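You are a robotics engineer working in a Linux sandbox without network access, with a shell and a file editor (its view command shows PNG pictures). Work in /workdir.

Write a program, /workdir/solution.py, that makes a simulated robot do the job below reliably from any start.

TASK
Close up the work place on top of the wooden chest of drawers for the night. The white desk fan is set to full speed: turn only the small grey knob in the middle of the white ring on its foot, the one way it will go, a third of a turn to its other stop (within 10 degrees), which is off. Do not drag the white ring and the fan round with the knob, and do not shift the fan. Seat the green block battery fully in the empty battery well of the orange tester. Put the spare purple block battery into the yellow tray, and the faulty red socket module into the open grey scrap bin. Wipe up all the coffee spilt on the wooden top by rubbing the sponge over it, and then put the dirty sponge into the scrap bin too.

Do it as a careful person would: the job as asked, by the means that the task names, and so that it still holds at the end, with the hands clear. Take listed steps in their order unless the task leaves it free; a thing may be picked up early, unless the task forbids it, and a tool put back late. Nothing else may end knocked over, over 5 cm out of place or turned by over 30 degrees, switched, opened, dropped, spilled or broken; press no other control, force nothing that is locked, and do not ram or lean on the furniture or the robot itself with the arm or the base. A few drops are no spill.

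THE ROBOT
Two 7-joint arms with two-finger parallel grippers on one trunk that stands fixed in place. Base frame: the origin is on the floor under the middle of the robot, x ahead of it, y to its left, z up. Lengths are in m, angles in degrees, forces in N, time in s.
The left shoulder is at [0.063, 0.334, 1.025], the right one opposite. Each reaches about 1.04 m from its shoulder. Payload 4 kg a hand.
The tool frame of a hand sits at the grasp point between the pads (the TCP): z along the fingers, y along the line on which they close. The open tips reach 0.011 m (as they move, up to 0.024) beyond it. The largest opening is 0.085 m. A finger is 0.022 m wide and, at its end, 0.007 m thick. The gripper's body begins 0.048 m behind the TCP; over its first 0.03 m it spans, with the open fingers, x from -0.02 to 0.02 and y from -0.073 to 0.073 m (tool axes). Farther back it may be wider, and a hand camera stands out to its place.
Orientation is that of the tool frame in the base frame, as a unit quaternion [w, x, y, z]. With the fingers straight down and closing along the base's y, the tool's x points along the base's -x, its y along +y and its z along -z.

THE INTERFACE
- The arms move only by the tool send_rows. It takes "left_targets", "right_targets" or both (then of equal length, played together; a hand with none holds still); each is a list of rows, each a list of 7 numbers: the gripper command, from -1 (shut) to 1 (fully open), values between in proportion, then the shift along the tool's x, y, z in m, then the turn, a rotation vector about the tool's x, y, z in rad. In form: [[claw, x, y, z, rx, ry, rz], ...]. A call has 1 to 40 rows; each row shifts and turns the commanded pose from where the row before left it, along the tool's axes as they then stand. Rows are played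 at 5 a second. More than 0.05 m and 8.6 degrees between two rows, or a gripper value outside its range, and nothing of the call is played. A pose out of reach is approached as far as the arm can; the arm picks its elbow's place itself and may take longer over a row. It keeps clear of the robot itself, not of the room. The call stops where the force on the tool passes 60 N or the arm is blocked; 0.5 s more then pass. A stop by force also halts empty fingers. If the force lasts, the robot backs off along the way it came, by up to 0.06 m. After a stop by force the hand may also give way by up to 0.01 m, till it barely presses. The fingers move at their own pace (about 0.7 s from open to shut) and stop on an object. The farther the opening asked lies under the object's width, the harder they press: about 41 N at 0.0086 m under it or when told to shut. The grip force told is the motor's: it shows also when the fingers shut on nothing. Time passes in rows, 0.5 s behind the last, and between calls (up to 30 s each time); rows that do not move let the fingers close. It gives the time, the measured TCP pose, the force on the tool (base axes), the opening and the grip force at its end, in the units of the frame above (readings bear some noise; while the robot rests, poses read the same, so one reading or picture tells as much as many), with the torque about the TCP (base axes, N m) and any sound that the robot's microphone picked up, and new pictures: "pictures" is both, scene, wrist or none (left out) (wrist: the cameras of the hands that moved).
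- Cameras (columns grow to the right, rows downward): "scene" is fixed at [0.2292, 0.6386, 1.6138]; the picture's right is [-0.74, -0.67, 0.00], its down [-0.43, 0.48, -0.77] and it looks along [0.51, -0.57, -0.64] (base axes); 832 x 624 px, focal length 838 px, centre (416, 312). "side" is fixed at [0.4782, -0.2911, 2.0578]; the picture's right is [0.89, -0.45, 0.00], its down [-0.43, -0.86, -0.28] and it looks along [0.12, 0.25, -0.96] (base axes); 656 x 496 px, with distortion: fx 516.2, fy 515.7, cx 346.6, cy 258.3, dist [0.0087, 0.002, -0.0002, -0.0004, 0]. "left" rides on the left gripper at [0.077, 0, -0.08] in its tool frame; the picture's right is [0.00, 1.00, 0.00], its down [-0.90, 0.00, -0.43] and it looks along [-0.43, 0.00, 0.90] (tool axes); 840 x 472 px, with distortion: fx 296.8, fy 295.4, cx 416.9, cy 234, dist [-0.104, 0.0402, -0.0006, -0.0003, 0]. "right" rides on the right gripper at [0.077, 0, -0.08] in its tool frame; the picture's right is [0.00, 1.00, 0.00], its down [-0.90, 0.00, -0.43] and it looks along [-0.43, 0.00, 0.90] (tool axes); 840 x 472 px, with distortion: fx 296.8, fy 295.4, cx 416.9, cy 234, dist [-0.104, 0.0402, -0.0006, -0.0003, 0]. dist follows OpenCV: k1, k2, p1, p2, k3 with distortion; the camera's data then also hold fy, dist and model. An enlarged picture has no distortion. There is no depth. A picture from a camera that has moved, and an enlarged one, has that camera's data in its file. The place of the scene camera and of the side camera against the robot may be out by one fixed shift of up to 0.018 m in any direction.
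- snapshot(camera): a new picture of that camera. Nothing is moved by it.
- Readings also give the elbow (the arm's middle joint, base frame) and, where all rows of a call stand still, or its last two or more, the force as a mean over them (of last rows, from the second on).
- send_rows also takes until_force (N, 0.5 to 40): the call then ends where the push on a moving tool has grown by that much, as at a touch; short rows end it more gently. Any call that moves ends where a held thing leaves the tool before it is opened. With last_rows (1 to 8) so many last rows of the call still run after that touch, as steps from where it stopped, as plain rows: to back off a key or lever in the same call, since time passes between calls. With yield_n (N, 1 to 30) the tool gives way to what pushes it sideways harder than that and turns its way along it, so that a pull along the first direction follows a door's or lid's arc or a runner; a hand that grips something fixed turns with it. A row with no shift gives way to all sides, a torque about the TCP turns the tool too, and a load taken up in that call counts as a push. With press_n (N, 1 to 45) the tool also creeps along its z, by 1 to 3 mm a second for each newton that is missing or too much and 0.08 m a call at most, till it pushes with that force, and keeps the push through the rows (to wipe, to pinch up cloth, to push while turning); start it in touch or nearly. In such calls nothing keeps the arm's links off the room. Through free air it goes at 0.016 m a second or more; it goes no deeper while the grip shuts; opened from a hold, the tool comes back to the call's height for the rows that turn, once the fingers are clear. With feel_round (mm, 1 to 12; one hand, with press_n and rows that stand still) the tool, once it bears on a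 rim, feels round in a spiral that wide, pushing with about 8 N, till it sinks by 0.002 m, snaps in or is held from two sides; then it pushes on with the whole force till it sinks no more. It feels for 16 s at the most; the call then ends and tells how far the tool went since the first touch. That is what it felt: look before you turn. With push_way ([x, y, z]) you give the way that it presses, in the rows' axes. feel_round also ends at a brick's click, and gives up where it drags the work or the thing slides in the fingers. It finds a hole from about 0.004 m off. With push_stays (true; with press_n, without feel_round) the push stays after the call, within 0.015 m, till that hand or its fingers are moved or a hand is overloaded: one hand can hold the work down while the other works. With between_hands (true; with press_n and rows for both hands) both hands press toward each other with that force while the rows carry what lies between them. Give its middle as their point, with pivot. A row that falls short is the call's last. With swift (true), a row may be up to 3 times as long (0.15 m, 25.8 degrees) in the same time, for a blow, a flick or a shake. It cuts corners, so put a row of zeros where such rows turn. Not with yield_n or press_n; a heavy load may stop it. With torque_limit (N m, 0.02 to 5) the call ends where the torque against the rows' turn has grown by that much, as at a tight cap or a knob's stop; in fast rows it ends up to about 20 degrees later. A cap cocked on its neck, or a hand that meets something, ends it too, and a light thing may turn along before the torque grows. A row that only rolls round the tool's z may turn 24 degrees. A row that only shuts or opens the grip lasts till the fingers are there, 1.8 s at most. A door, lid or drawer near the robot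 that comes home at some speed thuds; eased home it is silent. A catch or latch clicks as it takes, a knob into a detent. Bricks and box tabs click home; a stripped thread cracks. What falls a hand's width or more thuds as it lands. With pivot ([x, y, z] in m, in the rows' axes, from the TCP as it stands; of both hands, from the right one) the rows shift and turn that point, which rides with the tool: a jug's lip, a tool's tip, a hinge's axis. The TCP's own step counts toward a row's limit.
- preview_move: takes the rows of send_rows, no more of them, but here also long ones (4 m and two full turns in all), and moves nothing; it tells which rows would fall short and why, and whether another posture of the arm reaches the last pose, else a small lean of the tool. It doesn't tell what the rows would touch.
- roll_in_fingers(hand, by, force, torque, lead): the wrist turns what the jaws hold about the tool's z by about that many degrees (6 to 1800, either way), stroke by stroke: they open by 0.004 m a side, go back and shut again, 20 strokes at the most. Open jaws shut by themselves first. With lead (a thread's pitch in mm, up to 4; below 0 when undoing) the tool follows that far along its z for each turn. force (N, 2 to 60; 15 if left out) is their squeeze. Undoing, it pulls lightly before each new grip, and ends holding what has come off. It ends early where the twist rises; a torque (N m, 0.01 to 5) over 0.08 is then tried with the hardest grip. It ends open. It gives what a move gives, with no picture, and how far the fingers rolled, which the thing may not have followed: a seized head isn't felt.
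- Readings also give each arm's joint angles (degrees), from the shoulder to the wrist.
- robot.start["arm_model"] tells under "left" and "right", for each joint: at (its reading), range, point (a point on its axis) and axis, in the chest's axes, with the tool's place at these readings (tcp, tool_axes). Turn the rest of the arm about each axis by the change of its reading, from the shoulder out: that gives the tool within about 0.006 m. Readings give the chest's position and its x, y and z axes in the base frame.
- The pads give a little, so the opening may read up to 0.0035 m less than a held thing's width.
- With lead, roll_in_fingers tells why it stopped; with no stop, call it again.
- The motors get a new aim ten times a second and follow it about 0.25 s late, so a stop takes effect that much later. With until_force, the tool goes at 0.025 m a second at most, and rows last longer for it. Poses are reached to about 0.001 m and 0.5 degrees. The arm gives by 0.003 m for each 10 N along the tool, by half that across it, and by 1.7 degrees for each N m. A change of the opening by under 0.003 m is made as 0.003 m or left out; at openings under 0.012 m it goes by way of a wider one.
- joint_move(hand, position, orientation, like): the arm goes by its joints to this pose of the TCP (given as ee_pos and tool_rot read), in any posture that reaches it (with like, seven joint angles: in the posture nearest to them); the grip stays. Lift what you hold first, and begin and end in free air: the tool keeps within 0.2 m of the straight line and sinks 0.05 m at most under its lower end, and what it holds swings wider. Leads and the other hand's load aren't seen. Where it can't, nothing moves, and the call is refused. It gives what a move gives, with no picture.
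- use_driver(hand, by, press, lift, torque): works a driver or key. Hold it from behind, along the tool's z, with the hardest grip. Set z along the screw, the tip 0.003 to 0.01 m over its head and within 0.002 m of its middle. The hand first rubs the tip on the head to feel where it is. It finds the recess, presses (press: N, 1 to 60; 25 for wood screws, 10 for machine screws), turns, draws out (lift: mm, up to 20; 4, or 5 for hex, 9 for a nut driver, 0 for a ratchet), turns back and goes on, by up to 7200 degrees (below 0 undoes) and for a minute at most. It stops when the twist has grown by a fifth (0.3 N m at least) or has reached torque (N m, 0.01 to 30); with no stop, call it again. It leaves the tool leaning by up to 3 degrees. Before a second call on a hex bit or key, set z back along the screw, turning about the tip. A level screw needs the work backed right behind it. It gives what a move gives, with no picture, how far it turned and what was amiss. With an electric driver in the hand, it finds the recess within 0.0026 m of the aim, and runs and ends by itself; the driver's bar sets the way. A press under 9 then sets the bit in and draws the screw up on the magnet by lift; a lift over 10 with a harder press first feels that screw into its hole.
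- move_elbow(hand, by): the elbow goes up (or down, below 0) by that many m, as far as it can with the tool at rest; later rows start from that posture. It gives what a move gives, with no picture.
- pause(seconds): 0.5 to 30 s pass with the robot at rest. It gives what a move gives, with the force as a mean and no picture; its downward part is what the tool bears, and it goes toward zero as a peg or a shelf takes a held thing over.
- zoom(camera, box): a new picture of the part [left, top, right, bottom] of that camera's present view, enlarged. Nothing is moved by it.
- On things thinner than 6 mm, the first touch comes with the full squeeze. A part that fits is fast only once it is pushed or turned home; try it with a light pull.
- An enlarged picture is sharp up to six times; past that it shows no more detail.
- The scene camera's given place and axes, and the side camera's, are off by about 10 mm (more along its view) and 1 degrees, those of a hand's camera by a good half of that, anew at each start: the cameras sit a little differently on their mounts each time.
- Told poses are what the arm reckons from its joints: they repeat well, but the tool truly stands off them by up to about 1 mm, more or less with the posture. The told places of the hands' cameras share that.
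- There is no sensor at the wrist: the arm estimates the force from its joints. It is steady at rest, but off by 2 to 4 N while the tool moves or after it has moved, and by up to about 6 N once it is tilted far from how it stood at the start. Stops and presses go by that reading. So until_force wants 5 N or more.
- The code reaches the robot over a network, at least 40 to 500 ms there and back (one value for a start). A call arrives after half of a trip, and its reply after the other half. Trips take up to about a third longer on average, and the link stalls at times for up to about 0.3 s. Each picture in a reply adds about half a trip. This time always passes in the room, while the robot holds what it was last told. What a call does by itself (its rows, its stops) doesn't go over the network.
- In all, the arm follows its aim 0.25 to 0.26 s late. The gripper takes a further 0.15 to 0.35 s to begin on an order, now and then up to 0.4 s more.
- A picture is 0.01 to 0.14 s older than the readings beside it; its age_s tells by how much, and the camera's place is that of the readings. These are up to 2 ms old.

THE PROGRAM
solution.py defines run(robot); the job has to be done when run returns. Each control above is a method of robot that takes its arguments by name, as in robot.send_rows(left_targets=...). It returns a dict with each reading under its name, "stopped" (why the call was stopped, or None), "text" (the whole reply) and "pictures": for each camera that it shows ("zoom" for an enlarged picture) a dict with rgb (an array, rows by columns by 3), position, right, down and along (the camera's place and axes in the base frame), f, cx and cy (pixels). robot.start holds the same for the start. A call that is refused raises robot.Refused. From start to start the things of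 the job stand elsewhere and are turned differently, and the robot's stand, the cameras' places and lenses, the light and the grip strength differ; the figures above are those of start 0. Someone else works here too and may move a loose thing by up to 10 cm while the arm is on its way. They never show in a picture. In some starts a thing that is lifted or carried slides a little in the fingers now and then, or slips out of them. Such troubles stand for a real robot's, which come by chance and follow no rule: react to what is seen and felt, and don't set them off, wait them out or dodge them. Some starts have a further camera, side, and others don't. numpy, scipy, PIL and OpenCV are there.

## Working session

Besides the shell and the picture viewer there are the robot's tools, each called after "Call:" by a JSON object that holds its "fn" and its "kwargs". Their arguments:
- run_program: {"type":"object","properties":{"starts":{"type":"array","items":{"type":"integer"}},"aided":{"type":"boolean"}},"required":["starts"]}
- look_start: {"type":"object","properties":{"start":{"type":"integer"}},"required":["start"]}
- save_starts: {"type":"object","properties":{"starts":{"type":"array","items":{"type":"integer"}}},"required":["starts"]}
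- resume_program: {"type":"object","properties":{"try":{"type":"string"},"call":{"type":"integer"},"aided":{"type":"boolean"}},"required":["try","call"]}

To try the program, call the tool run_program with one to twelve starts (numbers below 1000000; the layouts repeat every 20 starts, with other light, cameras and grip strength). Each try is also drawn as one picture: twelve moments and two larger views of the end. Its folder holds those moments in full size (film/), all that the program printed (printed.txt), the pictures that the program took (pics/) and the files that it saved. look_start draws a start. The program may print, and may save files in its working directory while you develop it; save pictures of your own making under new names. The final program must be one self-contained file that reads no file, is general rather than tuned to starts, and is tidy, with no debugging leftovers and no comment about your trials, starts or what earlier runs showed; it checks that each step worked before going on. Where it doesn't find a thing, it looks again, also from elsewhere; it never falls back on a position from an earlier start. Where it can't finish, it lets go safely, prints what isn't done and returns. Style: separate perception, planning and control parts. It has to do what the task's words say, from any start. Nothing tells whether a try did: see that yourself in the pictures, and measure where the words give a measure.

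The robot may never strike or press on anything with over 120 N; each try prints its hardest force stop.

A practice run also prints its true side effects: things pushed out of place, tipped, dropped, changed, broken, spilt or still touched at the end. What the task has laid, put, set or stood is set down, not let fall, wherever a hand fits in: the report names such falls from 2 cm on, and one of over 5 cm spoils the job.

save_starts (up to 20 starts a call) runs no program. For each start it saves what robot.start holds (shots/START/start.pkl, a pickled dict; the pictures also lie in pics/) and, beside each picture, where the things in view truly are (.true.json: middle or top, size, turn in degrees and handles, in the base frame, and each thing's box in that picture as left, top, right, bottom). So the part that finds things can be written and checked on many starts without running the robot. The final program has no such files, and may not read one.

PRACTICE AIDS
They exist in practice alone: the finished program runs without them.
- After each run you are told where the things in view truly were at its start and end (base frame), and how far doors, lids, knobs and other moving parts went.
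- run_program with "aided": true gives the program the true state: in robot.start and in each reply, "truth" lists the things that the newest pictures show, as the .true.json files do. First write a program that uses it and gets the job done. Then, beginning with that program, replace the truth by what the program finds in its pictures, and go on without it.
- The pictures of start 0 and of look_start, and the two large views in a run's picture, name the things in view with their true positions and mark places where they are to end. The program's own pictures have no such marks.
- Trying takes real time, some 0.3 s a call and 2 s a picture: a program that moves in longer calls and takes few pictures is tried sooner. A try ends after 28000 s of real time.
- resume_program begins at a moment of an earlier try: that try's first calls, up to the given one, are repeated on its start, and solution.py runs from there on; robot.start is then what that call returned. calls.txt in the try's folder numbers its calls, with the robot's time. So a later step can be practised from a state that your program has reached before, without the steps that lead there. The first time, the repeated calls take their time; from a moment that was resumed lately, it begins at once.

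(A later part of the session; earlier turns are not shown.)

```bash
cd /workdir && cat src/b2_things.py
```

```text
# ---- Silhouettes and models ----

BEARINGS = direction(np.arange(48) * 7.5)[:, :2]


def slab(low, high, rounding=0.0):
    """Outline points of a box whose upright edges are rounded."""
    inset = np.array([rounding, rounding, 0.0])
    corners = box_corners(low + inset, high - inset)
    outward = heading(np.sign(corners - corners.mean(axis=0)))
    return (corners[:, None] + rounding * direction(outward[:, None] + (-45, -15, 15, 45))).reshape(-1, 3)


def line(start, end):
    """An edge of a model, as three short pieces of eight points each."""
    return np.linspace(start, end, 28)[2:-2].reshape(3, 8, 3)


def rectangle(low, high, height):
    corners = box_corners((*low, height), (*high, height))[[0, 2, 6, 4]]
    return np.vstack([line(a, b) for a, b in zip(corners, np.roll(corners, -1, axis=0))])


def ring(radius, height):
    return circle(radius, height, 128).reshape(16, 8, 3)


@dataclass(frozen=True, eq=False)
class Kind:
    """What a thing looks like. Its frame lies in the middle of its bounding box."""
    name: str
    size: tuple
    colour: object
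    outline: np.ndarray
    tolerance: float = 0.003


def with_label(colour):
    """A battery's colour together with its white print and its dark faces."""
    def mask(view):
        coloured = cv2.morphologyEx(colour(view).astype(np.uint8), cv2.MORPH_OPEN, np.ones((3, 3)))
        apart = cv2.distanceTransform(1 - coloured, cv2.DIST_L2, 3) * (view.eye[2] - TABLE_GUESS) / view.focal[0]
        shaded = (view.val < 0.22) | (view.val < 0.45) & ~hue_in(view, 12, 60)
        return colour(view) | (apart < 0.013) & (view.sat < 0.22) | (apart < 0.024) & shaded
    return mask


BATTERY_SIZE = (0.048, 0.026, 0.017)
BATTERY_BODY = slab((-0.0215, -0.013, -0.0085), (0.024, 0.013, 0.0085), 0.0015)
BATTERY_EDGES = np.vstack([rectangle((-0.021, -0.0127), (0.0237, 0.0127), 0.0083),
                           line((-0.0103, -0.012, 0.0085), (-0.0103, 0.012, 0.0085))])
GREEN = Kind('green battery', BATTERY_SIZE, with_label(is_blue_green), BATTERY_BODY)
PURPLE = Kind('purple battery', BATTERY_SIZE, with_label(is_purple), BATTERY_BODY)
MODULE = Kind('red module', (0.045, 0.022, 0.019), is_red,
              slab((-0.0225, -0.011, -0.0095), (0.0225, 0.011, 0.007), 0.003))
SPONGE = Kind('sponge', (0.09, 0.06, 0.032), is_green,
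              slab((-0.0463, -0.0315, 0.009), (0.0463, 0.0315, 0.016), 0.008), 0.004)
TRAY = Kind('tray', (0.12, 0.09, 0.016), is_yellow,
            slab((-0.06, -0.045, -0.008), (0.06, 0.045, 0.008), 0.008), 0.004)
TESTER = Kind('tester', (0.13, 0.096, 0.035), is_orange,
              slab((-0.065, -0.048, -0.0175), (0.065, 0.048, 0.0175), 0.005), 0.004)
BIN = Kind('scrap bin', (0.15, 0.235, 0.125), is_grey,
           np.vstack([slab((-0.075, -0.1175, 0.06), (0.075, 0.1175, 0.0625), 0.002),
                      slab((-0.069, -0.111, -0.06), (0.069, 0.111, 0.0), 0.004)]), 0.008)
LOOSE = (SPONGE, MODULE, PURPLE, GREEN)
TRAY_FLOOR, BIN_FLOOR, WELL_FLOOR = 0.003, 0.003, 0.02
BIN_RIM = rectangle((-0.074, -0.1165), (0.074, 0.1165), 0.0625)[:9]
WELL = frame((-0.031, 0.025, 0.011))
WELL_RIM = rectangle((-0.0567, 0.0103), (-0.0053, 0.0397), 0.0175)
PANEL_RIM = rectangle((-0.0586, -0.0424), (0.0604, 0.0066), 0.0178)
KNOB_RADIUS, KNOB_HEIGHT, FOOT_RADIUS, KNOB_TO_FOOT = 0.016, 0.036, 0.1, 0.055
KNOB_EDGES = np.vstack([ring(0.017, 0.0), ring(KNOB_RADIUS, 0.011),
                        rectangle((-0.0155, -0.0045), (0.0155, 0.0045), 0.0235)])


@dataclass
class Silhouette:
    """How far a blob reaches along each bearing, where it may go on, and where it plainly does."""
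    view: View
    reach: np.ndarray
    cut: np.ndarray
    overlong: np.ndarray

    def misfit(self, points):
        gap = (self.view.flat(points) @ BEARINGS.T).max(axis=0) - self.reach
        distance = length(points.mean(axis=0) - self.view.eye)
        depth = (points.mean(axis=0) - self.view.eye) @ self.view.camera[:3, 2]
        return np.where(self.cut, 0.3 * np.minimum(gap, 0), gap) * depth * depth / distance


def silhouette(view, mask, points, margin, known):
    """The blob of a colour mask where a thing is expected; known tells where the mask counts."""
    expected = view.region(points)
    shown = (known & (view.open > 0)).astype(np.uint8)
    usable = shown & view.region(points, margin)
    blob = cv2.morphologyEx(usable & mask, cv2.MORPH_OPEN, np.ones((2, 2), np.uint8), anchor=(0, 0))
    blob = np.roll(blob, (1, 1), (0, 1))
    count, labels, stats, _ = cv2.connectedComponentsWithStats(blob)
    inside = np.bincount(labels[expected], minlength=count)
    keep = (inside > 0.4 * stats[:, cv2.CC_STAT_AREA]) & (inside > 0.02 * inside[1:].sum())
    keep[0] = False
    if inside[keep].sum() < max(25, 0.2 * expected.sum()):
        return None
    contours, _ = cv2.findContours(keep[labels].astype(np.uint8), cv2.RETR_EXTERNAL, cv2.CHAIN_APPROX_NONE)
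    rim = np.vstack(contours)[:, 0]
    along = view.unbend(rim) @ BEARINGS.T
    pixel = 1 / view.focal[0]
    reach = along.max(axis=0)
    cut, hidden = (along[cv2.erode(area, np.ones((5, 5)))[rim[:, 1], rim[:, 0]] == 0].max(axis=0, initial=-np.inf)
                   > reach - 0.7 * pixel for area in (usable, shown))
    return Silhouette(view, reach + 0.35 * pixel, cut, cut & ~hidden)


def fit(outline, shapes, place):
    """The pose place(x) that fits an outline to its silhouettes best, and the misfit left."""
    def misfit(x):
        points = carry(place(x), outline)
        return np.concatenate([shape.misfit(points) for shape in shapes])

    found = least_squares(misfit, np.zeros(3), x_scale=0.01, loss='soft_l1', f_scale=0.0008, max_nfev=25)
    whole, overlong = sum((~shape.cut).sum() for shape in shapes), sum(shape.overlong.sum() for shape in shapes)
    left = np.minimum(np.abs(found.fun), 0.012).sum() + 0.006 * overlong
    return place(found.x), left / (whole + overlong) if whole >= 16 else np.inf


def sliding(pose):
    """Poses that a thing can take by sliding and turning on a level top."""
    return lambda x: frame(pose[:3, 3] + (x[0], x[1], 0), spin(Z, 1500 * x[2]) @ pose[:3, :3])


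def snap(views, pieces, place, span):
    """The pose place(x), with x within a span, that lays a model's edges on colour steps.

    Also gives how well they fit, from 0 to 1.
    """
    trials = np.array(list(itertools.product(np.linspace(-1, 1, 21), repeat=3)))
    centre, span, quality = np.zeros(3), np.array(span), 0.0
    for _ in range(2):
        points = carry(place(centre), pieces)
        middle = points.mean(axis=1)
        moves = np.array([carry(place(centre + step), pieces.mean(axis=1)) - middle for step in np.diag(span)])
        score, count = np.zeros(len(trials)), 0
        for view in views:
            normal = np.cross(points[:, -1] - points[:, 0], middle - view.eye)
            normal /= length(normal)[:, None]
            slopes = np.einsum('kpi,pi->pk', moves, normal)
            offsets = np.linspace(-1, 1, 81) * max(np.abs(slopes).sum(axis=1).max(), 0.003)
            across = points[:, :, None] + offsets[:, None] * normal[:, None, None]
            shown = view.shows(across).all(axis=1)
            profile = np.log(view.sample(view.colour, across) + 25).mean(axis=1)
            steps = length(gaussian_filter1d(profile, 1.5, axis=1, order=1)) * minimum_filter1d(shown, 7)
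            steps /= steps.max(axis=1, keepdims=True) + 0.008
            for step, slope in zip(steps[shown[:, 40]], slopes[shown[:, 40]]):
                score += np.sqrt(np.interp(trials @ slope, offsets, step))
                count += 1
        if count < len(pieces) / 3:
            return place(centre), 0.0
        centre, span = centre + trials[score.argmax()] * span, span / 5
        quality = (score.max() / count) ** 2
    return place(centre), quality


@dataclass
class Table:
    height: float
    low: np.ndarray
    high: np.ndarray

    def grid(self, above, step):
        return level_grid(self.height + above, step, list(zip(self.low - 0.01, self.high + 0.01)))

    def holds(self, points, margin=0.0):
        return ((points[..., :2] > self.low + margin) & (points[..., :2] < self.high - margin)).all(axis=-1)

    def sections(self):
        """Points that are spread over the whole top, the middle ones first."""
        spots = [self.low + (self.high - self.low) * (x, y) for y in (0.5, 0.3, 0.7, 0.12, 0.88) for x in (0.22, 0.7)]
        return [np.append(spot, self.height) for spot in spots]

    def around(self, point, half, above=0.0):
        """A coarse grid on the top around a point."""
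        centre = np.clip(point[:2], self.low + half / 2, self.high - half / 2)
        grid = level_grid(self.height + above, half / 2, np.column_stack([centre - half, centre + 1.01 * half]))
        return grid[self.holds(grid)]

    def near(self, points, distance):
        """A grid on the top within a distance of some points."""
        grid = self.grid(0.0, 0.015)
        grid = grid[self.holds(grid)]
        return grid[length(grid[:, None] - points[::4]).min(axis=1) < distance]

    def seen_in(self, view):
        """The pixels that have the table's top behind them."""
        top = box_corners((*self.low, 0), (*self.high, 0))[[0, 2, 6, 4]] + self.height * Z
        rim = np.concatenate([np.linspace(a, b, 60) for a, b in zip(top, np.roll(top, -1, axis=0))])
        flat = view.flat(rim)
        ahead = np.column_stack([flat / np.maximum(1, length(flat) / 3)[:, None], np.ones(len(rim))])
        mask = np.zeros(view.open.shape, np.uint8)
        return cv2.fillPoly(mask, [view.pixels(carry(view.camera, ahead)).astype(np.int32)], 1) > 0


def votes(views, masks, grid):
    """For each grid point, the share of the views on it in which it has a colour."""
    seen = [view.shows(grid) for view in views]
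    hits = sum(shown * view.sample(mask.astype(np.float32), grid) for view, mask, shown in zip(views, masks, seen))
    return (hits / np.maximum(sum(seen), 1)).astype(np.float32)


def peaks(score, grid, least, apart, count=3):
    score, found = score.copy(), []
    while len(found) < count and score.max() > least:
        found.append(grid[np.unravel_index(score.argmax(), score.shape)])
        score[length(grid - found[-1]) < apart] = 0
    return found


def find_table(views, height):
    grid = level_grid(height, 0.003)
    wood = votes(views, [is_wood(view) | is_coffee(view) for view in views], grid) > 0.78
    wood = cv2.morphologyEx(wood.astype(np.uint8), cv2.MORPH_OPEN, disc(2))
    _, labels, stats, _ = cv2.connectedComponentsWithStats(wood)
    if len(stats) < 2:
        raise Trouble('the wooden top was not found')
    top = labels == 1 + stats[1:, cv2.CC_STAT_AREA].argmax()
    front = np.argmax(top.sum(1) > 0.7 * top.sum(1).max())
    rows, columns = (np.flatnonzero(line > 0.1 * line.max()) for line in (top.sum(1), top.sum(0)))
    return Table(height, grid[front, columns[0], :2], grid[rows[-1], columns[-1], :2])


def refine(kind, sights, poses, margins=(0.01, 0.008, 0.005)):
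    """Fits a thing from the best of some guesses to (view, mask, known) triples.

    Gives its pose and the misfit.
    """
    hull = np.vstack([carry(pose, kind.outline) for pose in poses])
    best = poses[0], np.inf
    for margin in margins:
        shapes = [silhouette(view, mask, hull, margin, known) for view, mask, known in sights]
        shapes = [shape for shape in shapes if shape]
        if not shapes:
            return best[0], np.inf
        best = min((fit(kind.outline, shapes, sliding(pose)) for pose in poses), key=lambda result: result[1])
        poses, hull = [best[0]], carry(best[0], kind.outline)
    return best


def resting(kind, spot, level, rotation):
    """The pose of a thing that lies on a level with its coloured part over a spot."""
    rise = np.abs(rotation[2]) @ kind.size / 2
    middle = rotation @ kind.outline.mean(axis=0)
    return frame((spot[0] - middle[0], spot[1] - middle[1], level + rise), rotation)


def closest(views, point, count):
    """The views that show a point largest."""
    showing = [view for view in views if view.shows(point[None])[0]]
    return sorted(showing, key=lambda view: length(view.eye - point) / view.focal[0])[:count]


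def marked_end(pose, views, mask, patch):
    """Turns a pose half round if a mark lies at its other end."""
    def share(candidate):
        points = carry(candidate, patch)[:, None]
        return votes(views, [mask(view) for view in views], points).mean()
    return max(pose, turned(pose, 180.0), key=share)


def sharpen(kind, pose, views):
    """Sets a thing on its edges where that matters; gives its pose and how well they fit."""
    views = closest(views, pose[:3, 3], 3) or views
    if kind is TESTER:
        return snap(views, np.vstack([WELL_RIM, PANEL_RIM]), sliding(pose), (0.003, 0.003, 0.002))
    if kind is BIN:
        return snap(views, BIN_RIM, sliding(pose), (0.01, 0.01, 0.003))
    if kind.size is BATTERY_SIZE and pose[2, 2] > 0.9:
        return snap(views, BATTERY_EDGES, sliding(pose), (0.003, 0.003, 0.004))
    return pose, 1.0


def tell_ends(kind, pose, views):
    """Turns a thing half round if its two ends have been mixed up."""
    near = closest(views, pose[:3, 3], 3) or views
    if kind is TESTER:
        return marked_end(pose, near, is_black, box_corners((-0.05, -0.035, 0.0175), (0.05, -0.03, 0.0175)))
    if kind is BIN:
        return max(pose, turned(pose, 180.0), key=lambda end: sharpen(kind, end, views)[1])
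    if kind.size is BATTERY_SIZE and pose[2, 2] > 0.9:
        body = pose @ frame((0.00125, 0, 0))
        band = slab((-0.02, -0.009, 0.0085), (-0.014, 0.009, 0.0085), 0.002)
        return marked_end(body, near, lambda view: view.val * (1 - view.sat), band) @ frame((-0.00125, 0, 0))
    return pose


def levels_under(spot, table, others):
    """The heights at which a small thing may rest at a spot."""
    floors = {TRAY: [TRAY_FLOOR], BIN: [BIN_FLOOR], TESTER: [WELL_FLOOR, TESTER.size[2]]}
    levels = [level for kind in floors if kind in others and within(others[kind], kind.size, spot[None], 0.01)[0]
              for level in floors[kind]]
    return table.height + np.array([0.0] + levels)


def in_front(view, spot, others):
    """The hulls of those things that may hide a spot from a view."""
    hulls = [hull_of(pose, kind.size) for kind, pose in others.items() if not within(pose, kind.size, spot[None])[0]]
    away = (spot - view.eye)[:2]
    return [hull for hull in hulls if ((hull - spot)[:, :2] @ away).min() < 0]


def sights_of(kind, views, table, others):
    """Each view with its mask of a thing's colour and the part in which that mask counts."""
    if kind is GREEN and SPONGE in others:
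        views = [view.without([hull_of(others[SPONGE], SPONGE.size)]) for view in views]
    known = [table.seen_in(view) | (kind is BIN) for view in views]
    return [(view, kind.colour(view) & where, where) for view, where in zip(views, known)]


def unblocked(sights, spot, others):
    return [(view.without(in_front(view, spot, others)), mask, known) for view, mask, known in sights]


def locate(kind, views, table, others, tumbled=False):
    """Finds a thing on the top; others holds the poses of the other things."""
    sights = sights_of(kind, views, table, others)
    grid = table.grid(kind.size[2] / 2 + kind.outline[:, 2].mean(), 0.003)
    span = np.sqrt(kind.size[0] * kind.size[1])
    score = votes([sight[0] for sight in sights], [sight[1] for sight in sights], grid)
    spots = peaks(cv2.GaussianBlur(score, (0, 0), span / 4 / 0.003), grid, 0.25, span)
    faces = [np.eye(3)] + ([spin(X, 90.0), spin(Y, 90.0)] if tumbled and kind in LOOSE else [])
    results = []
    for spot in spots:
        clear = unblocked(sights, spot, others)
        for face, level in itertools.product(faces, levels_under(spot, table, others if kind in LOOSE else {})):
            guesses = [resting(kind, spot, level, spin(Z, yaw) @ face) for yaw in (0, 45, 90, 135)]
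            pose, misfit = refine(kind, clear, guesses)
            results.append((pose, misfit + 0.0004 * (face is not faces[0])))
    pose, misfit = min(results, key=lambda result: result[1], default=(None, np.inf))
    return sharpen(kind, tell_ends(kind, pose, views), views)[0] if misfit < kind.tolerance else None


def relocate(kind, views, table, others, pose):
    """The pose of a thing that still lies about as expected, or else None."""
    sights = unblocked(sights_of(kind, views, table, others), pose[:3, 3], others)
    found, misfit = refine(kind, sights, [pose], (0.008, 0.005))
    say('   relocate', kind.name, round(misfit * 1000, 1), delta(found, pose))
    if misfit > kind.tolerance or differ(found, pose, 0.012, 15.0):
        return None
    return sharpen(kind, tell_ends(kind, found, views) if kind is GREEN else pose if kind is BIN else found, views)[0]


def lies_in_bin(kind, view, pose):
    """Whether a view shows a thing's colour low down in the bin."""
    half = np.array(BIN.size) / 2
    opening, bottom = (view.region(carry(pose, box_corners((*-half[:2], low), (*half[:2], high))))
                       for low, high in ((half[2], half[2]), (-half[2], 0.0)))
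    coloured = (is_red(view) if kind is MODULE else hue_in(view, 45, 160)) & (view.sat > 0.4) & (view.val > 0.1)
    pixels = cv2.erode((opening & bottom & coloured & (view.open > 0)).astype(np.uint8), np.ones((3, 3))).sum()
    area = pixels * (length(pose[:3, 3] - half[2] * Z - view.eye) / view.focal[0]) ** 2
    say('   in bin', kind.name, round(area / (kind.size[1] * kind.size[2]), 2))
    return area > 0.25 * kind.size[1] * kind.size[2]


def slid(held, moves):
    """A held thing's pose after it has slid along x and z and turned between the pads."""
    pad = frame(0.012 * Z)
    return pad @ frame(moves * (1, 0, 1), spin(Y, 1500 * moves[..., 1])) @ inverse(pad) @ held


def find_held(kind, before, held, view):
    """A thing's pose in the tool frame, by matching its face against a view from when it was taken."""
    inside = [(0.004 - side / 2, side / 2 - 0.002) for side in kind.size[:2]]
    face = level_grid(np.sign((before.tool @ held)[2, 2]) * kind.size[2] / 2, 0.0006, inside)

    def patterns(source, moves):
        points = carry(source.tool @ slid(held, moves), face.reshape(-1, 3))
        grey = np.log(source.sample(source.colour, points).mean(axis=-1) + 10).reshape(-1, *face.shape[:2])
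        fine = (grey - gaussian_filter(grey, (0, 4, 4))).reshape(len(moves), -1)
        return fine / (length(fine)[:, None] + 1e-9)

    best, steps = np.zeros(3), np.array(list(itertools.product(range(-4, 5), repeat=3)))
    reference = patterns(before, best[None])[0]
    unmoved = patterns(view, best[None])[0] @ reference
    for scale in (0.0025, 0.0012, 0.0005, 0.0002):
        moves = best + scale * steps
        alike = patterns(view, moves) @ reference - 5 * length(moves)
        best = moves[alike.argmax()]
    say('   find_held', best * (1000, 1500, 1000), round(unmoved, 2), round(alike.max(), 2))
    return slid(held, best) if alike.max() > max(unmoved + 0.05, 0.4) else held


# ---- The fan, the coffee and what else is in the way ----

def fit_knob(views, place):
    """The knob's frame, with x along its fin, from a guess of its place."""
    views = closest(views, place, 2)
    pose, quality = max((snap(views, KNOB_EDGES, sliding(upright(*place, yaw)), (0.005, 0.005, 0.008))
                         for yaw in range(0, 180, 20)), key=lambda result: result[1])
    return pose if quality > 0.2 else None


def find_fan(views, table):
    """The fan's frame: under its knob, with x from the knob to the middle of the foot."""
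    grid = table.grid(KNOB_HEIGHT + 0.01, 0.003)
    dull = [view.sat < 0.24 for view in views]
    share = votes(views, dull, grid)
    light = votes(views, [view.val * mask for view, mask in zip(views, dull)], grid)
    around = cv2.erode(cv2.blur(light, (3, 3)), disc(11) & ~np.pad(disc(10), 1))
    score = (around - cv2.blur(light, (5, 5))) * (cv2.erode(share, disc(9)) > 0.7)
    for spot in peaks(score, grid, 0.04, 0.05):
        knob = fit_knob(views, np.append(spot[:2], table.height + KNOB_HEIGHT))
        if knob is None:
            continue
        under = np.append(knob[:2, 3], table.height)
        ways = np.arange(0.0, 360.0, 1.0)
        rims = under + KNOB_TO_FOOT * direction(ways)[:, None] + 0.008 * Z
        white = [is_white(view) for view in views]
        inside, outside = (votes(views, white, rims + circle(FOOT_RADIUS + margin, 0.0, 60)).mean(axis=1)
                           for margin in (-0.005, 0.005))
        return frame(under, spin(Z, ways[gaussian_filter1d(inside - outside, 3, mode='wrap').argmax()]))
    return None


def fan_hulls(fan):
    """The fan's foot and its head, as convex bodies."""
    foot = [circle(FOOT_RADIUS, 0.0) + KNOB_TO_FOOT * X, circle(0.04, 0.06), circle(0.03, 0.15) + 0.09 * X]
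    head = [circle(radius, depth) @ spin(Y, -90.0) + 0.265 * Z for radius, depth in ((0.14, -0.01), (0.14, 0.08), (0.07, 0.2))]
    return [carry(fan, np.vstack(part)) for part in (foot, head)]


def cover(cells, height):
    """The smallest upright box around some points on the table: its frame and its size."""
    (x, y), (long, wide), yaw = cv2.minAreaRect(cells[:, :2].astype(np.float32))
    return upright(x, y, cells[0, 2] + height / 2, yaw), (long + 0.004, wide + 0.004, height)


def blobs(mask, grid, least_area):
    count, labels = cv2.connectedComponents(mask.astype(np.uint8))
    cell = length(grid[1, 0] - grid[0, 0]) ** 2
    return [cells for cells in (grid[labels == k] for k in range(1, count)) if len(cells) * cell > least_area]


def find_clutter(views, table, hulls):
    """Boxes over the large flat things on the top that the job leaves alone."""
    grid = table.grid(0.0, 0.003)
    views = [view.without(hulls, 0.008) for view in views]
    covered = votes(views, [~(is_wood(view) | is_coffee(view)) for view in views], grid) > 0.85
    covered = cv2.morphologyEx((covered & table.holds(grid, 0.012)).astype(np.uint8), cv2.MORPH_OPEN, disc(2))
    return [cover(cells, 0.022) for cells in blobs(covered, grid, 0.006)]


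def find_tray_contents(views, tray):
    """Boxes over what already lies in the tray."""
    grid = carry(tray, level_grid(-0.004, 0.001, ((-0.05, 0.05), (-0.036, 0.036))))
    views = closest(views, tray[:3, 3], 3)
    other = votes(views, [(view.sat < 0.62) for view in views], grid) > 0.6
    other = cv2.morphologyEx(other.astype(np.uint8), cv2.MORPH_CLOSE, disc(3))
    return [cover(cells - 0.002 * Z, 0.006) for cells in blobs(other, grid, 2e-5)]


def find_coffee(views, table, hulls):
    """The patches of the top that are wet with coffee, each as its points."""
    grid = table.grid(0.0, 0.002)
    wet, seen = 0, 0
    for view in views:
        weight = view.without(hulls).shows(grid) / length(grid - view.eye) ** 4
        wet, seen = wet + weight * view.sample(is_coffee(view).astype(np.float32), grid), seen + weight
    return blobs((wet > 0.5 * seen) & table.holds(grid, 0.004), grid, 1.5e-5)


def spill(patches):
    """The wet points of the large patches and of the drops near them."""
    large = [patch for patch in patches if len(patch) > 100]
    return np.vstack([np.zeros((0, 3))] + [patch for patch in patches if any(
        length(other - patch.mean(axis=0)).min() < 0.08 for other in large)])
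```

```bash
cd /workdir && head -c 29000 src/c_planning.py
```

```text
# ======================================================================================
# Planning
# ======================================================================================

SIDES = ('right', 'left')
BIN_INSIDE = np.array([0.067, 0.097])
FINGER_ROOM, RELEASE_ROOM = 0.02, 0.011
HOVER = 0.07
CAMERA = np.array([0.077, 0.0, -0.08])
REGRASP_COST = 0.018


@dataclass
class Solid:
    """A box or an upright cylinder that the hand keeps a margin from."""
    pose: np.ndarray
    size: tuple
    margin: float
    cylinder: bool = False
    rounding: float = 0.0

    def distance(self, points):
        local = np.abs((points - self.pose[:3, 3].astype(np.float32)) @ self.pose[:3, :3].astype(np.float32))
        half = np.array(self.size, np.float32) / 2 - self.rounding
        if self.cylinder:
            beyond = [np.hypot(local[..., 0], local[..., 1]) - half[0], local[..., 2] - half[2]]
        else:
            beyond = [local[..., k] - half[k] for k in range(3)]
        outside = np.sqrt(sum(np.maximum(part, 0) ** 2 for part in beyond))
        return outside + np.minimum(np.max(beyond, axis=0), 0) - self.rounding - self.margin


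def walls(pose, size, thickness, margin):
    long, wide, high = size
    return [Solid(pose @ frame(sign * (size[k] - thickness[k]) / 2 * axis), wall, margin)
            for k, (axis, wall) in enumerate([(X, (thickness[0], wide, high)), (Y, (long, thickness[1], high))])
            for sign in (-1, 1)]


@dataclass
class Scene:
    """What is known of the work place."""
    table: Table
    fan: np.ndarray = None
    poses: dict = field(default_factory=dict)
    clutter: list = field(default_factory=list)
    tray_contents: list = field(default_factory=list)
    coffee: np.ndarray = field(default_factory=lambda: np.zeros((0, 3)))
    shunned: list = field(default_factory=list)

    def misgivings(self, tools):
        """The cost of tool poses that are like ones in which the hand has failed."""
        cost = np.zeros(tools.shape[:-2])
        for failed in self.shunned:
            gap = tools - failed
            cost += 0.02 * ((length(gap[..., :3, 3]) < 0.015) & (length(gap[..., :3, :3]).max(axis=-1) < 0.3))
        return cost

    def others(self, kind):
        return {other: pose for other, pose in self.poses.items() if other is not kind}

    def hulls(self):
        things = [hull_of(pose, kind.size) for kind, pose in self.poses.items()]
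        return things + ([] if self.fan is None else fan_hulls(self.fan))

    def solids(self, without=()):
        table, middle = self.table, (self.table.low + self.table.high) / 2
        depth, width = table.high - table.low
        solids = [Solid(upright(table.high[0] + 0.1, middle[1], 1.0), (0.2, 3.0, 2.0), 0.0)]
        solids += [Solid(upright(middle[0], middle[1] + side * (width / 2 + 0.1), 1.0), (depth, 0.2, 2.0), 0.0)
                   for side in (-1, 1)]
        if 'table' not in without:
            solids.append(Solid(upright(*middle, table.height - 0.3), (depth + 0.02, width, 0.6), 0.001))
        solids += [Solid(pose, size, 0.003) for pose, size in self.clutter]
        if self.fan is not None and 'fan' not in without:
            solids += self.fan_solids()
        for kind, pose in self.poses.items():
            if kind in without:
                continue
            if kind is BIN:
                solids += walls(pose, kind.size, (0.005, 0.016), 0.004)
            elif kind is TRAY:
                solids += walls(pose, kind.size, (0.003, 0.003), 0.002)
                solids.append(Solid(pose @ frame((0, 0, -0.007)), (0.12, 0.09, 0.002), 0.0))
                solids += [Solid(place, size, 0.001) for place, size in self.tray_contents]
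            elif kind is TESTER:
                solids.append(Solid(pose, kind.size, 0.002, rounding=0.003))
                solids.append(Solid(pose @ frame((0, -0.018, 0.02)), (0.11, 0.03, 0.014), 0.003))
                solids.append(Solid(pose @ frame((0.012, 0.022, 0.02)), (0.018, 0.018, 0.012), 0.002))
            else:
                solids.append(Solid(pose, kind.size, 0.002))
        return solids

    def fan_solids(self):
        def part(offset, diameter, height, margin, level=False, rounding=0.0):
            pose = self.fan @ frame(offset, spin(Y, 90.0 * level))
            return Solid(pose, (diameter, diameter, height), margin, True, rounding)
        return [part((KNOB_TO_FOOT, 0, 0.011), 2 * FOOT_RADIUS, 0.022, 0.002, rounding=0.008),
                part((0, 0, 0.03), 0.076, 0.06, 0.003),
                part((0.09, 0, 0.12), 0.06, 0.24, 0.005),
                part((0.033, 0, 0.265), 0.274, 0.1, 0.01, True, 0.04),
                part((0.13, 0, 0.265), 0.13, 0.14, 0.01, True, 0.02)]


def hand_spheres(opening):
    """The hand and wrist as spheres in the tool frame: x, y, z and radius."""
    half, tip = 500 * opening, 1000 * fingertip(opening)
    link = np.linspace((half + 26, tip - 49), (61, -62 - 0.66 * half), 4)
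    finger = [((-7.5, 0, 7.5), [half + 3.5], tip - np.arange(3.5, 38, 6.5), 3.6),
              ((-4, 4), [half + 7], tip - np.arange(14, 40, 8), 7),
              ((-11, 0, 11), [half + 10], (tip - 46, tip - 58), 8),
              ((-6, 6), [half + 18], [tip - 44], 8)] + [((-7, 7), [y], [z], 8) for y, z in link]
    groups = finger + [(xs, -np.array(ys), zs, radius) for xs, ys, zs, radius in finger] + [
        ([0], (-36, -12, 12, 36), (-68, -88), 21), ((-20, 20), (-19, 19), [-108], 12), ((-26, 26), [0], [-108], 12),
        ([0], [0], (-125, -150, -180, -210), 40), ([0], [0], (-245, -280, -315), 50),
        ([-49], (-12, 0, 12), (-91, -103, -116), 8),
        ((72, 91), (-15, 0, 15), (-91, -109), 9), ([52], [0], [-116], 16),
        ((45, 63), (-30, 0, 30), [-153], 17)]
    return np.array([(*centre, radius) for *axes, radius in groups for centre in itertools.product(*axes)]) / 1000


def box_spheres(pose, size):
    radius = min(size) / 4
    axes = [np.linspace(radius - side / 2, side / 2 - radius, int(np.ceil(side / radius / 1.8))) for side in size]
    centres = carry(pose, list(itertools.product(*axes)))
    return np.column_stack([centres, np.full(len(centres), radius)])


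def clearance(poses, spheres, solids, most=0.03):
    """For each pose, the least room between some spheres and the solids' margins."""
    least = np.full(len(poses), most)
    radii = spheres[:, 3].astype(np.float32)
    for first in range(0, len(poses), 400):
        centres = carry(poses[first:first + 400], spheres[:, :3]).astype(np.float32)
        middle = (centres.max(axis=0) + centres.min(axis=0)) / 2
        spread = length(centres.max(axis=0) - middle) + radii
        for solid in solids:
            near = solid.distance(middle) - spread < most
            if near.any():
                room = (solid.distance(centres[:, near]) - radii[near]).min(axis=1)
                least[first:first + 400] = np.minimum(least[first:first + 400], room)
    return least


def joint_angles(side, poses):
    """The joint angles that give tool poses with the elbow at its highest."""
    elbow = elbow_offset(side, poses)
    upper, fore = elbow / UPPER_ARM, wrist_offset(side, poses) - elbow
    fore = fore / length(fore)[..., None]
    azimuth = heading(wrist_offset(side, poses))
    across = direction(azimuth + 90)
    wrist = np.stack([np.cross(across, fore), across, fore], -2) @ poses[..., :3, :3]
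    sign = 1 if side == 'right' else -1
    return np.stack([sign * azimuth,
                     np.degrees(np.arctan2((upper * direction(azimuth)).sum(-1), upper[..., 2])),
                     np.zeros_like(azimuth),
                     np.degrees(np.arccos(np.clip((upper * fore).sum(-1), -1, 1))),
                     -sign * heading(wrist[..., 2]),
                     np.degrees(np.arccos(np.clip(wrist[..., 2, 2], -1, 1))),
                     sign * heading(wrist[..., 2, :])], -1)


def strain(side, poses):
    """The cost of holding tool poses: infinite where the arm cannot or should not."""
    joints, span = joint_angles(side, poses), length(wrist_offset(side, poses))
    shoulder, roll, bend, twist = joints[..., 1], np.abs(joints[..., 4]), joints[..., 5], np.abs(joints[..., 6])
    wound = np.abs(winding(side, poses) - 180)
    possible = ((span < REACH) & (span > 0.3) & (shoulder > 9) & (bend < 108) & (roll < 105)
                & (twist < 158) & (wound < 160))
    cost = (0.1 * np.maximum(span - 0.7, 0) + 1e-4 * np.maximum(np.maximum(twist, wound) - 135, 0)
            + 1e-4 * np.maximum(roll - 60, 0) + 2e-4 * np.maximum(25 - bend, 0))
    return np.where(possible, cost, np.inf)


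def tightness(room):
    return np.where(room < 0, np.inf, 0.8 * np.maximum(0.006 - room, 0))


# ---- Ways through the air ----

def within_reach(side, poses):
    """Draws poses toward the shoulder, at their height, as far as the arm's reach asks."""
    wrist = wrist_offset(side, poses)
    excess = length(wrist[..., :2]) - np.sqrt(np.maximum(REACH ** 2 - wrist[..., 2] ** 2, 0))
    return shifted(poses, -np.maximum(excess, 0)[..., None] * direction(heading(wrist)))


def chain(side, waypoints, step, turn):
    return np.vstack([within_reach(side, interpolate(side, a, b, step, turn))
                      for a, b in zip(waypoints, waypoints[1:])])


def route(side, start, end, spheres, solids, beyond=-np.inf):
    """Waypoints from start to end that keep clear of the solids, as low and short as may be.

    The hand would rather stay beyond an x, so that what it holds stays over the top.
    """
    def raised(pose, height, front=np.inf):
        offset = max(height - pose[2, 3], 0) * Z + min(front - pose[0, 3], 0) * X
        return within_reach(side, shifted(pose, offset))

    def price(waypoints):
        path = chain(side, waypoints, 0.012, 4.0)
        room = clearance(path, spheres, solids)
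        if room.min() < needed:
            return np.inf
        awkward = np.mean(~np.isfinite(strain(side, path)) | (path[:, 0, 3] < beyond))
        return length(np.diff(path[:, :3, 3], axis=0)).sum() + np.maximum(0.022 - room, 0).sum() * 4 + 0.3 * awkward

    needed = min(0.004, clearance(np.array([start, end]), spheres, solids).min() - 0.0005)
    low = min(start[2, 3], end[2, 3])
    options = [[start, end]] + [[start, raised(start, low + rise, front), raised(end, low + rise, front), end]
                                for rise in (0.03, 0.06, 0.1, 0.15) for front in (np.inf, 0.62)]
    random = np.random.default_rng(0)
    for _ in range(8):
        prices = [price(waypoints) for waypoints in options]
        if min(prices) < np.inf:
            return options[int(np.argmin(prices))]
        options = [[start] + [within_reach(side, shifted(pose, random.uniform((-0.18, -0.15, 0), (0.03, 0.15, 0.2))))
                              for pose in (start, end)] + [end] for _ in range(15)]
    raise Trouble('no clear way for the hand')


def vantage(side, points, scene, now, spheres, sees, away_from, beyond):
    """A tool pose from which the hand's camera shows many of some points.

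    sees tells which points of the tool frame the camera shows. Gives the cost and the pose, or None.
    """
    target = (points.min(axis=0) + points.max(axis=0)) / 2
    azimuth = heading(target - SHOULDER[side])
    yaw, lean, slant, way, far = np.array(list(itertools.product(
        range(40, 321, 35), (0, 20, 40), (0.1, 0.4, 0.8), range(0, 360, 45), (0.22, 0.3)))).T
    eyes = target + far[:, None] * (Z + slant[:, None] * direction(way))
    poses = tool_pose(eyes, azimuth + yaw, lean, azimuth) @ frame(-CAMERA)
    cost = (strain(side, poses) + 0.006 * slant ** 2 + 0.02 * far + 0.02 * (poses[:, 0, 3] < beyond)
            + 0.01 * length(poses[:, :3, 3] - now[:3, 3]) + 3e-5 * np.abs(winding(side, poses) - winding(side, now)))
    for other in away_from:
        cost += 0.4 * np.maximum(0.1 - length(eyes - other), 0)
    shown = sees(carry(inverse(poses), points))
    best = np.argsort(cost - 0.06 * shown.mean(axis=1))[:200]
    solids = scene.solids()
    best = best[np.isfinite(cost[best]) & (clearance(poses[best], spheres, solids) > 0.015)]
    lines = np.linspace(eyes[best, None], points + 0.008 * Z, 30)[8:].astype(np.float32)
    for solid in solids:
        shown[best] &= solid.distance(lines).min(axis=0) > 0
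    best = best[shown[best].any(axis=1)]
    cost -= 0.06 * shown.mean(axis=1)
    return min(((cost[k], poses[k]) for k in best), key=lambda option: option[0], default=None)


# ---- Taking things and letting them go ----

@dataclass
class Grasp:
    """A way to hold a thing: its pose in the tool frame, and its width between the pads."""
    held: np.ndarray
    width: float
    cost: float
    side: str = None
    skew: float = 0.0
    room: float = FINGER_ROOM

    def tool(self, pose):
        """Where the hand takes a thing; closing turns the thing by the skew."""
        return turned(pose, self.skew) @ inverse(self.held)

    def made(self, tool, pose):
        """The grasp that comes about where the fingers close on a thing and centre it."""
        return replace(self, held=frame((inverse(tool) @ pose)[:3, 3] * (1, 0, 1), self.held[:3, :3]))


@dataclass
class Release:
    """Where the hand lets go, and where it comes from and goes back to."""
    pose: np.ndarray
    entry: np.ndarray
    cost: float
    fall: float = 0.0


@dataclass
class Transfer:
    grasp: Grasp
    release: Release
    goal: object

    @property
    def cost(self):
        return self.grasp.cost + self.release.cost


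def grip_opening(kind, width):
    """The opening at which a thing of some width is held."""
    return 0.72 * width if kind is SPONGE else width


def grasps_of(kind, pose, gaps=(0.004,), pitches=(0, 15, 30, 45, 60), shares=(0, 0.5, 1)):
    """Grasps on a resting thing; the fingertips stay a gap above its underside."""
    size, up = np.array(kind.size), np.abs(pose[2, :3]).argmax()
    pad = np.array(list(itertools.product(np.arange(-0.01, 0.011, 0.002), [0], -np.arange(0.001, 0.036, 0.002))))
    grasps = []
    for closing, along in itertools.permutations(set(range(3)) - {up}):
        width, slack = size[closing], size[along] / 2 - 0.009
        if width > 0.065:
            continue
        tip = fingertip(grip_opening(kind, width))
        for sign, gap, pitch, share in itertools.product(
                (-1, 1), gaps, {s * p for p in pitches for s in (-1, 1)},
                {s * p for p in shares for s in (-1, 1)} if slack > 0.008 else [0]):
            across = sign * pose[:3, closing]
            rotation = np.column_stack([np.cross(across, -Z), across, -Z]) @ spin(Y, pitch)
            rise = gap + 0.011 * abs(rotation[2, 0]) - 0.006 * rotation[2, 2] - size[up] / 2
            point = pose[:3, 3] + share * slack * pose[:3, along] + rise * Z
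            held = inverse(frame(point - (tip - 0.006) * rotation[:, 2], rotation)) @ pose
            touching = (np.abs(carry(inverse(held), pad + tip * Z)) < size / 2).all(axis=1).sum() * 4e-6
            deepest = carry(held, box_corners(-size / 2, size / 2))[:, 2].min()
            if touching > 0.9e-4 and deepest > -0.04 and rotation[2, 0] > -0.55:
                cost = (0.005 * (pitch / 60) ** 2 + 0.003 * abs(share) + 0.008 * (width > size[along])
                        + 0.006 * max(-rotation[2, 0], 0))
                grasps.append(Grasp(held, width, cost + 20 * max(2.4e-4 - touching, 0),
                                    room=0.014 if kind is SPONGE else FINGER_ROOM))
    return sorted(grasps, key=lambda grasp: grasp.cost)


def lift_way(tool):
    """The way out of a grasp: back along the fingers, and more upward the flatter they lie."""
    return np.array([*(-tool[:2, 2] * min(-2 * tool[2, 2], 1.0)), max(-tool[2, 2], 0.5)])


def working_spheres(kind, width, room):
    """The hand opened some room wider than a thing, and its tips once they have closed on it."""
    closed = hand_spheres(grip_opening(kind, width))
    return np.vstack([hand_spheres(min(width + room, FULL_OPENING)), closed[closed[:, 2] > closed[:, 2].max() - 0.008]])


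def take_costs(side, kind, poses, grasps, scene):
    """The cost of each grasp (columns) on a thing at each of some poses (rows)."""
    tools = poses[:, None] @ inverse(np.array([grasp.held for grasp in grasps]))
    flat, solids = tools.reshape(-1, 4, 4), scene.solids([kind])
    cost = np.maximum(strain(side, flat), strain(side, backed(flat, 0.03))).reshape(tools.shape[:2])
    cost[~np.isfinite(strain(side, within_reach(side, backed(flat, HOVER)))).reshape(cost.shape)] = np.inf
    widths = np.array([grasp.width for grasp in grasps])
    for width in set(widths):
        spheres = working_spheres(kind, width, grasps[0].room)
        for back in (0.0, 0.015, 0.035, HOVER):
            alive = np.isfinite(cost) & (widths == width)
            cost[alive] += tightness(clearance(backed(tools[alive], back), spheres, solids, 0.006)) / (1 + 99 * back)
    return cost + scene.misgivings(tools) + [grasp.cost for grasp in grasps]


def flat_releases(goal, side, grasps, places, place_costs, scene, rise):
    """For each grasp, the best of some places to lay the thing down in, coming from above."""
    releases, solids = [], scene.solids([goal.kind])
    for grasp in grasps:
        tools = places @ inverse(grasp.held)
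        cost = place_costs + scene.misgivings(tools) + np.maximum(strain(side, tools), strain(side, shifted(tools, rise * Z)))
        best = np.argsort(cost)[:40]
        best = best[np.isfinite(cost[best])]
        spheres = working_spheres(goal.kind, grasp.width, goal.room)
        for share in (0.0, 0.4, 1.0):
            cost[best] += tightness(clearance(shifted(tools[best], share * rise * Z), spheres, solids, 0.006)) / 2
            best = best[np.isfinite(cost[best])]
        k = best[cost[best].argmin()] if len(best) else None
        releases.append(None if k is None else Release(tools[k], shifted(tools[k], rise * Z), cost[k]))
    return releases


def lying(kind, grasps_from, xs, ys, level, yaws):
    """Poses of a thing that rests on the same face as in another pose."""
    x, y, yaw = (values.ravel() for values in np.meshgrid(xs, ys, yaws))
    rise = np.abs(grasps_from[2, :3]) @ kind.size / 2
    return frame(np.column_stack([x, y, np.full(len(x), level + rise)]), spin(Z, yaw) @ grasps_from[:3, :3])


class Goal:
    """Where a thing is to go: the grasps that suit it, and how it is let go there."""
    container, room, stand_off = None, RELEASE_ROOM, 0.06

    def __init__(self, kind):
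        self.kind = kind

    def leeway(self, release):
        """How far above its release the hand may let go if it meets something on the way."""
        return 0.014

    def grasps(self, pose):
        return grasps_of(self.kind, pose)

    def releases(self, side, grasps, pose, scene):
        raise NotImplementedError


class IntoWell(Goal):
    container, room = TESTER, 0.006

    def grasps(self, pose):
        grasps = grasps_of(self.kind, pose, (0.0095,), (0, 7, 14), (0,)) if abs(pose[2, 2]) > 0.9 else []
        return [replace(grasp, cost=grasp.cost + 0.01 * (grasp.held[0, 0] > 0))
                for grasp in grasps if grasp.width == self.kind.size[1]]

    def releases(self, side, grasps, pose, scene):
        over = scene.poses[TESTER] @ WELL @ frame(0.009 * Z, spin(X, 0.0 if pose[2, 2] > 0 else 180.0))
        return flat_releases(self, side, grasps, over[None], 0.0, scene, 0.025)


class IntoTray(Goal):
    container = TRAY

    def releases(self, side, grasps, pose, scene):
        tray = scene.poses[TRAY]
        places = tray @ lying(self.kind, pose, np.arange(-0.042, 0.043, 0.006), np.arange(-0.024, 0.025, 0.006),
                              TRAY_FLOOR - TRAY.size[2] / 2, np.arange(0.0, 360.0, 15.0))
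        beside = walls(tray, (*TRAY.size[:2], 0.1), (0.003, 0.003), 0.003)
        beside += [Solid(place, (*size[:2], 0.1), 0.003) for place, size in scene.tray_contents]
        room = clearance(places, box_spheres(frame(), self.kind.size), beside, 0.01)
        return flat_releases(self, side, grasps, places[room > 0], 0.5 * (0.01 - room[room > 0]), scene, 0.03)


class OntoTable(Goal):
    """A free spot of the top, where a thing is laid down to be taken anew."""

    def __init__(self, kind, places, costs):
        super().__init__(kind)
        self.places, self.costs = places, costs

    def releases(self, side, grasps, pose, scene):
        return flat_releases(self, side, grasps, self.places, self.costs, scene, 0.04)


class IntoBin(Goal):
    container, stand_off = BIN, 0.02

    def grasps(self, pose):
        flat = grasps_of(self.kind, pose, (0.011,), (75, 88), (1,)) if self.kind is SPONGE else []
        return grasps_of(self.kind, pose) + flat

    def leeway(self, release):
        return max(0.04 - release.fall, 0.008)

    def releases(self, side, grasps, pose, scene):
        """Slides the hand in along many lines, then along more lines around the best of them."""
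        random, solids = np.random.default_rng(0), scene.solids([self.kind, 'fan'])
        azimuth = heading(scene.poses[BIN][:3, 3] - SHOULDER[side])
        releases = [None] * len(grasps)
        for width in {grasp.width for grasp in grasps}:
            group = [k for k, grasp in enumerate(grasps) if grasp.width == width]
            spheres = working_spheres(self.kind, width, RELEASE_ROOM)
            lines = random.uniform((-0.06, -0.085, 0, 0, azimuth - 60), (0.06, 0.085, 360, 55, azimuth + 60), (5000, 5))
            for scatter in (1.0, 0.5, 0.25):
                lines, deepest, efforts = self.slide_in(side, lines, spheres, solids, scene.poses[BIN])
                if not len(lines):
                    break
                seeds = []
                for k in group:
                    tools, costs, falls = self.let_go(deepest, grasps[k], scene.poses[BIN])
                    costs += efforts + scene.misgivings(tools)
                    n = costs.argmin()
                    if costs[n] < (releases[k].cost if releases[k] else np.inf):
                        rise = scene.poses[BIN][2, 3] + BIN.size[2] / 2 + 0.02 - self.corners(tools[n], grasps[k])[:, 2].min()
                        releases[k] = Release(tools[n], backed(tools[n], rise / -tools[n, 2, 2]), costs[n], falls[n])
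                    seeds += [(costs[m] + grasps[k].cost, m) for m in np.argsort(costs)[:3]]
                chosen = list(dict.fromkeys(m for _, m in sorted(seeds)))[:24]
                noise = random.normal(0, scatter, (40, len(chosen), 5)) * (0.01, 0.015, 12, 6, 12)
                lines = (lines[chosen] + noise).reshape(-1, 5)
        return releases

    @staticmethod
    def slide_in(side, lines, spheres, solids, container):
        """How deep the hand gets along each line: x and y in the bin, yaw, lean and its heading."""
        tools = tool_pose(carry(container, np.pad(lines[:, :2], ((0, 0), (0, 1)))), *lines[:, 2:].T)
        usable = np.isfinite(strain(side, backed(tools, 0.04)))
        lines, tools = lines[usable], backed(tools[usable], 0.1 / -tools[usable, 2, 2])
        moving, steps = np.arange(len(tools)), np.zeros(len(tools))
        for _ in range(14):
            room = np.minimum(clearance(tools[moving], spheres, solids, 0.04),
                              2 * (REACH - 0.001 - length(wrist_offset(side, tools[moving]))))
            moving, room = moving[room > 0.0012], room[room > 0.0012]
            tools[moving] = backed(tools[moving], -room)
            steps[moving] += 1
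        effort = np.where(steps > 0, strain(side, tools), np.inf)
        return lines[np.isfinite(effort)], tools[np.isfinite(effort)], effort[np.isfinite(effort)]

    def corners(self, tools, grasp):
        half = np.array(self.kind.size) / 2
        return carry(tools @ grasp.held, box_corners(-half, half))

    def let_go(self, deepest, grasp, container):
        """For each line: the pose to let go in, its cost, and how far the thing falls from it."""
        floor, rim = container[2, 3] - BIN.size[2] / 2 + BIN_FLOOR, container[2, 3] + BIN.size[2] / 2
        fingers = deepest[:, :3, 2]
        gap = self.corners(deepest, grasp)[..., 2].min(axis=1) - floor - 0.002
        tools = backed(deepest, np.minimum(gap, 0) / fingers[:, 2])
        corners = self.corners(tools, grasp)
        at_rim = corners + (rim - corners[..., 2:]) / fingers[:, None, 2:] * fingers[:, None]
        room = (BIN_INSIDE - np.abs(carry(inverse(container), np.hstack([corners, at_rim]))[..., :2])).min(axis=(1, 2))
        fall, topple = np.maximum(gap, 0) + 0.002, corners[..., 2].mean(axis=1) - corners[..., 2].min(axis=1)
        return tools, tightness(room - 0.002) + fall + np.maximum(fall - 0.015, 0) + 0.1 * topple, fall


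class ForWiping(Goal):
    """The sponge is taken by its middle, so that it can be pressed flat on the top."""

    def grasps(self, pose):
        return grasps_of(self.kind, pose, (0.009,), (0, 12, 24), (0,)) if abs(pose[2, 2]) > 0.9 else []

    def releases(self, side, grasps, pose, scene):
        releases, wet = [], scene.coffee[::4]
        for grasp in grasps:
            strokes, left = plan_strokes(side, grasp, pose, wet, scene, 0.014)
            cost = 0.1 * left / len(wet) + 0.002 * len(strokes)
            releases.append(Release(strokes[0][0], shifted(strokes[0][0], 0.03 * Z), cost) if strokes else None)
        return releases


def plan_strokes(side, grasp, pose, wet, scene, step=0.007):
    """Straight strokes (pairs of tool poses) that rub over wet points; also how many stay wet."""
    table, solids = scene.table, scene.solids([SPONGE, 'table'])
    spheres = np.vstack([hand_spheres(grip_opening(SPONGE, grasp.width)), box_spheres(grasp.held, SPONGE.size)])
    rubbing = np.array(SPONGE.size[:2]) / 2 - (0.009, 0.011)
    lanes = []
    for yaw in range(0, 360, 30):
        axes = spin(Z, yaw)
        local = wet @ axes
        us, vs = (np.arange(local[:, k].min() - 0.03, local[:, k].max() + 0.031, step) for k in (0, 1))
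        cells = np.stack(np.meshgrid(us, vs, [table.height + SPONGE.size[2] / 2], indexing='ij'), -1)[:, :, 0]
        flat = axes @ spin(Z, -heading(pose[:, 0])) @ pose[:3, :3]
        tools = frame(cells @ axes.T, flat) @ inverse(grasp.held)
        free = np.isfinite(strain(side, shifted(tools, 0.03 * Z).reshape(-1, 4, 4))).reshape(cells.shape[:2])
        free &= (cells @ axes.T)[..., 0] > table.low[0] + 0.025
        free[free] = clearance(shifted(tools[free], -0.003 * Z), spheres, solids, 0.008) > 0.005
        for way in (0, 1):
            for row in range(free.shape[1 - way]):
                line = np.take(free, row, axis=1 - way)
                edges = np.flatnonzero(np.diff(np.pad(line, 1).astype(int))).reshape(-1, 2)
                for first, last in edges[np.diff(edges)[:, 0] * step > 0.025]:
                    run = np.take(cells, row, axis=1 - way)[first:last]
                    offset = np.abs(local[:, :2] - np.clip(local, run[0], run[-1])[:, :2])
                    lanes.append(((offset < rubbing).all(axis=1), local[:, way], run[:, way],
                                  np.take(tools, row, axis=1 - way)[first:last], rubbing[way], offset[:, 1 - way]))
    strokes, left = [], np.ones(len(wet), bool)
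    while lanes and left.any() and len(strokes) < 6:
        def worth(lane):
            turning = abs(winding(side, lane[3][0]) - winding(side, strokes[-1][0])) if strokes else 0.0
            gained = (1 - 4 * lane[5])[lane[0] & left].sum()
            return gained * (1 - turning / 400) * (1 - min(30 * strain(side, lane[3][0]), 0.5))
        covered, position, run, tools, half, _ = max(
            sorted(lanes, key=lambda lane: -(lane[0] & left).sum())[:150], key=worth)
        if not (covered & left).any():
            break
        ends = position[covered & left].min() - 1.2 * half, position[covered & left].max() + 1.2 * half
        first, last = (np.abs(run - end).argmin() for end in ends)
        strokes.append((tools[first], tools[last]))
        left &= ~covered
    return strokes, left.sum()


def ways_to_take(kind, pose, grasps, scene):
    """The grasps that either hand can make on a resting thing, the cheapest first.

    Only where there is none does the hand open less, or come askew.
    """
    ways = []
    for skew, narrow in itertools.product((0, 12, 24), (False, True)) if grasps else ():
        tried = [replace(grasp, room=0.009, cost=grasp.cost + 0.006) for grasp in grasps] if narrow else grasps
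        for side, turn in itertools.product(SIDES, {-skew, skew}):
            costs = take_costs(side, kind, turned(pose, turn)[None], tried, scene)[0] + 0.001 * skew
            ways += [replace(grasp, cost=cost, side=side, skew=turn) for grasp, cost in zip(tried, costs) if cost < np.inf]
        if ways:
            break
    return sorted(ways, key=lambda grasp: grasp.cost)


def transfers(goal, grasps, pose, scene):
    """How each of some grasps brings a thing to a goal, the cheapest first."""
    found = []
    for side in SIDES:
        own = [grasp for grasp i
```

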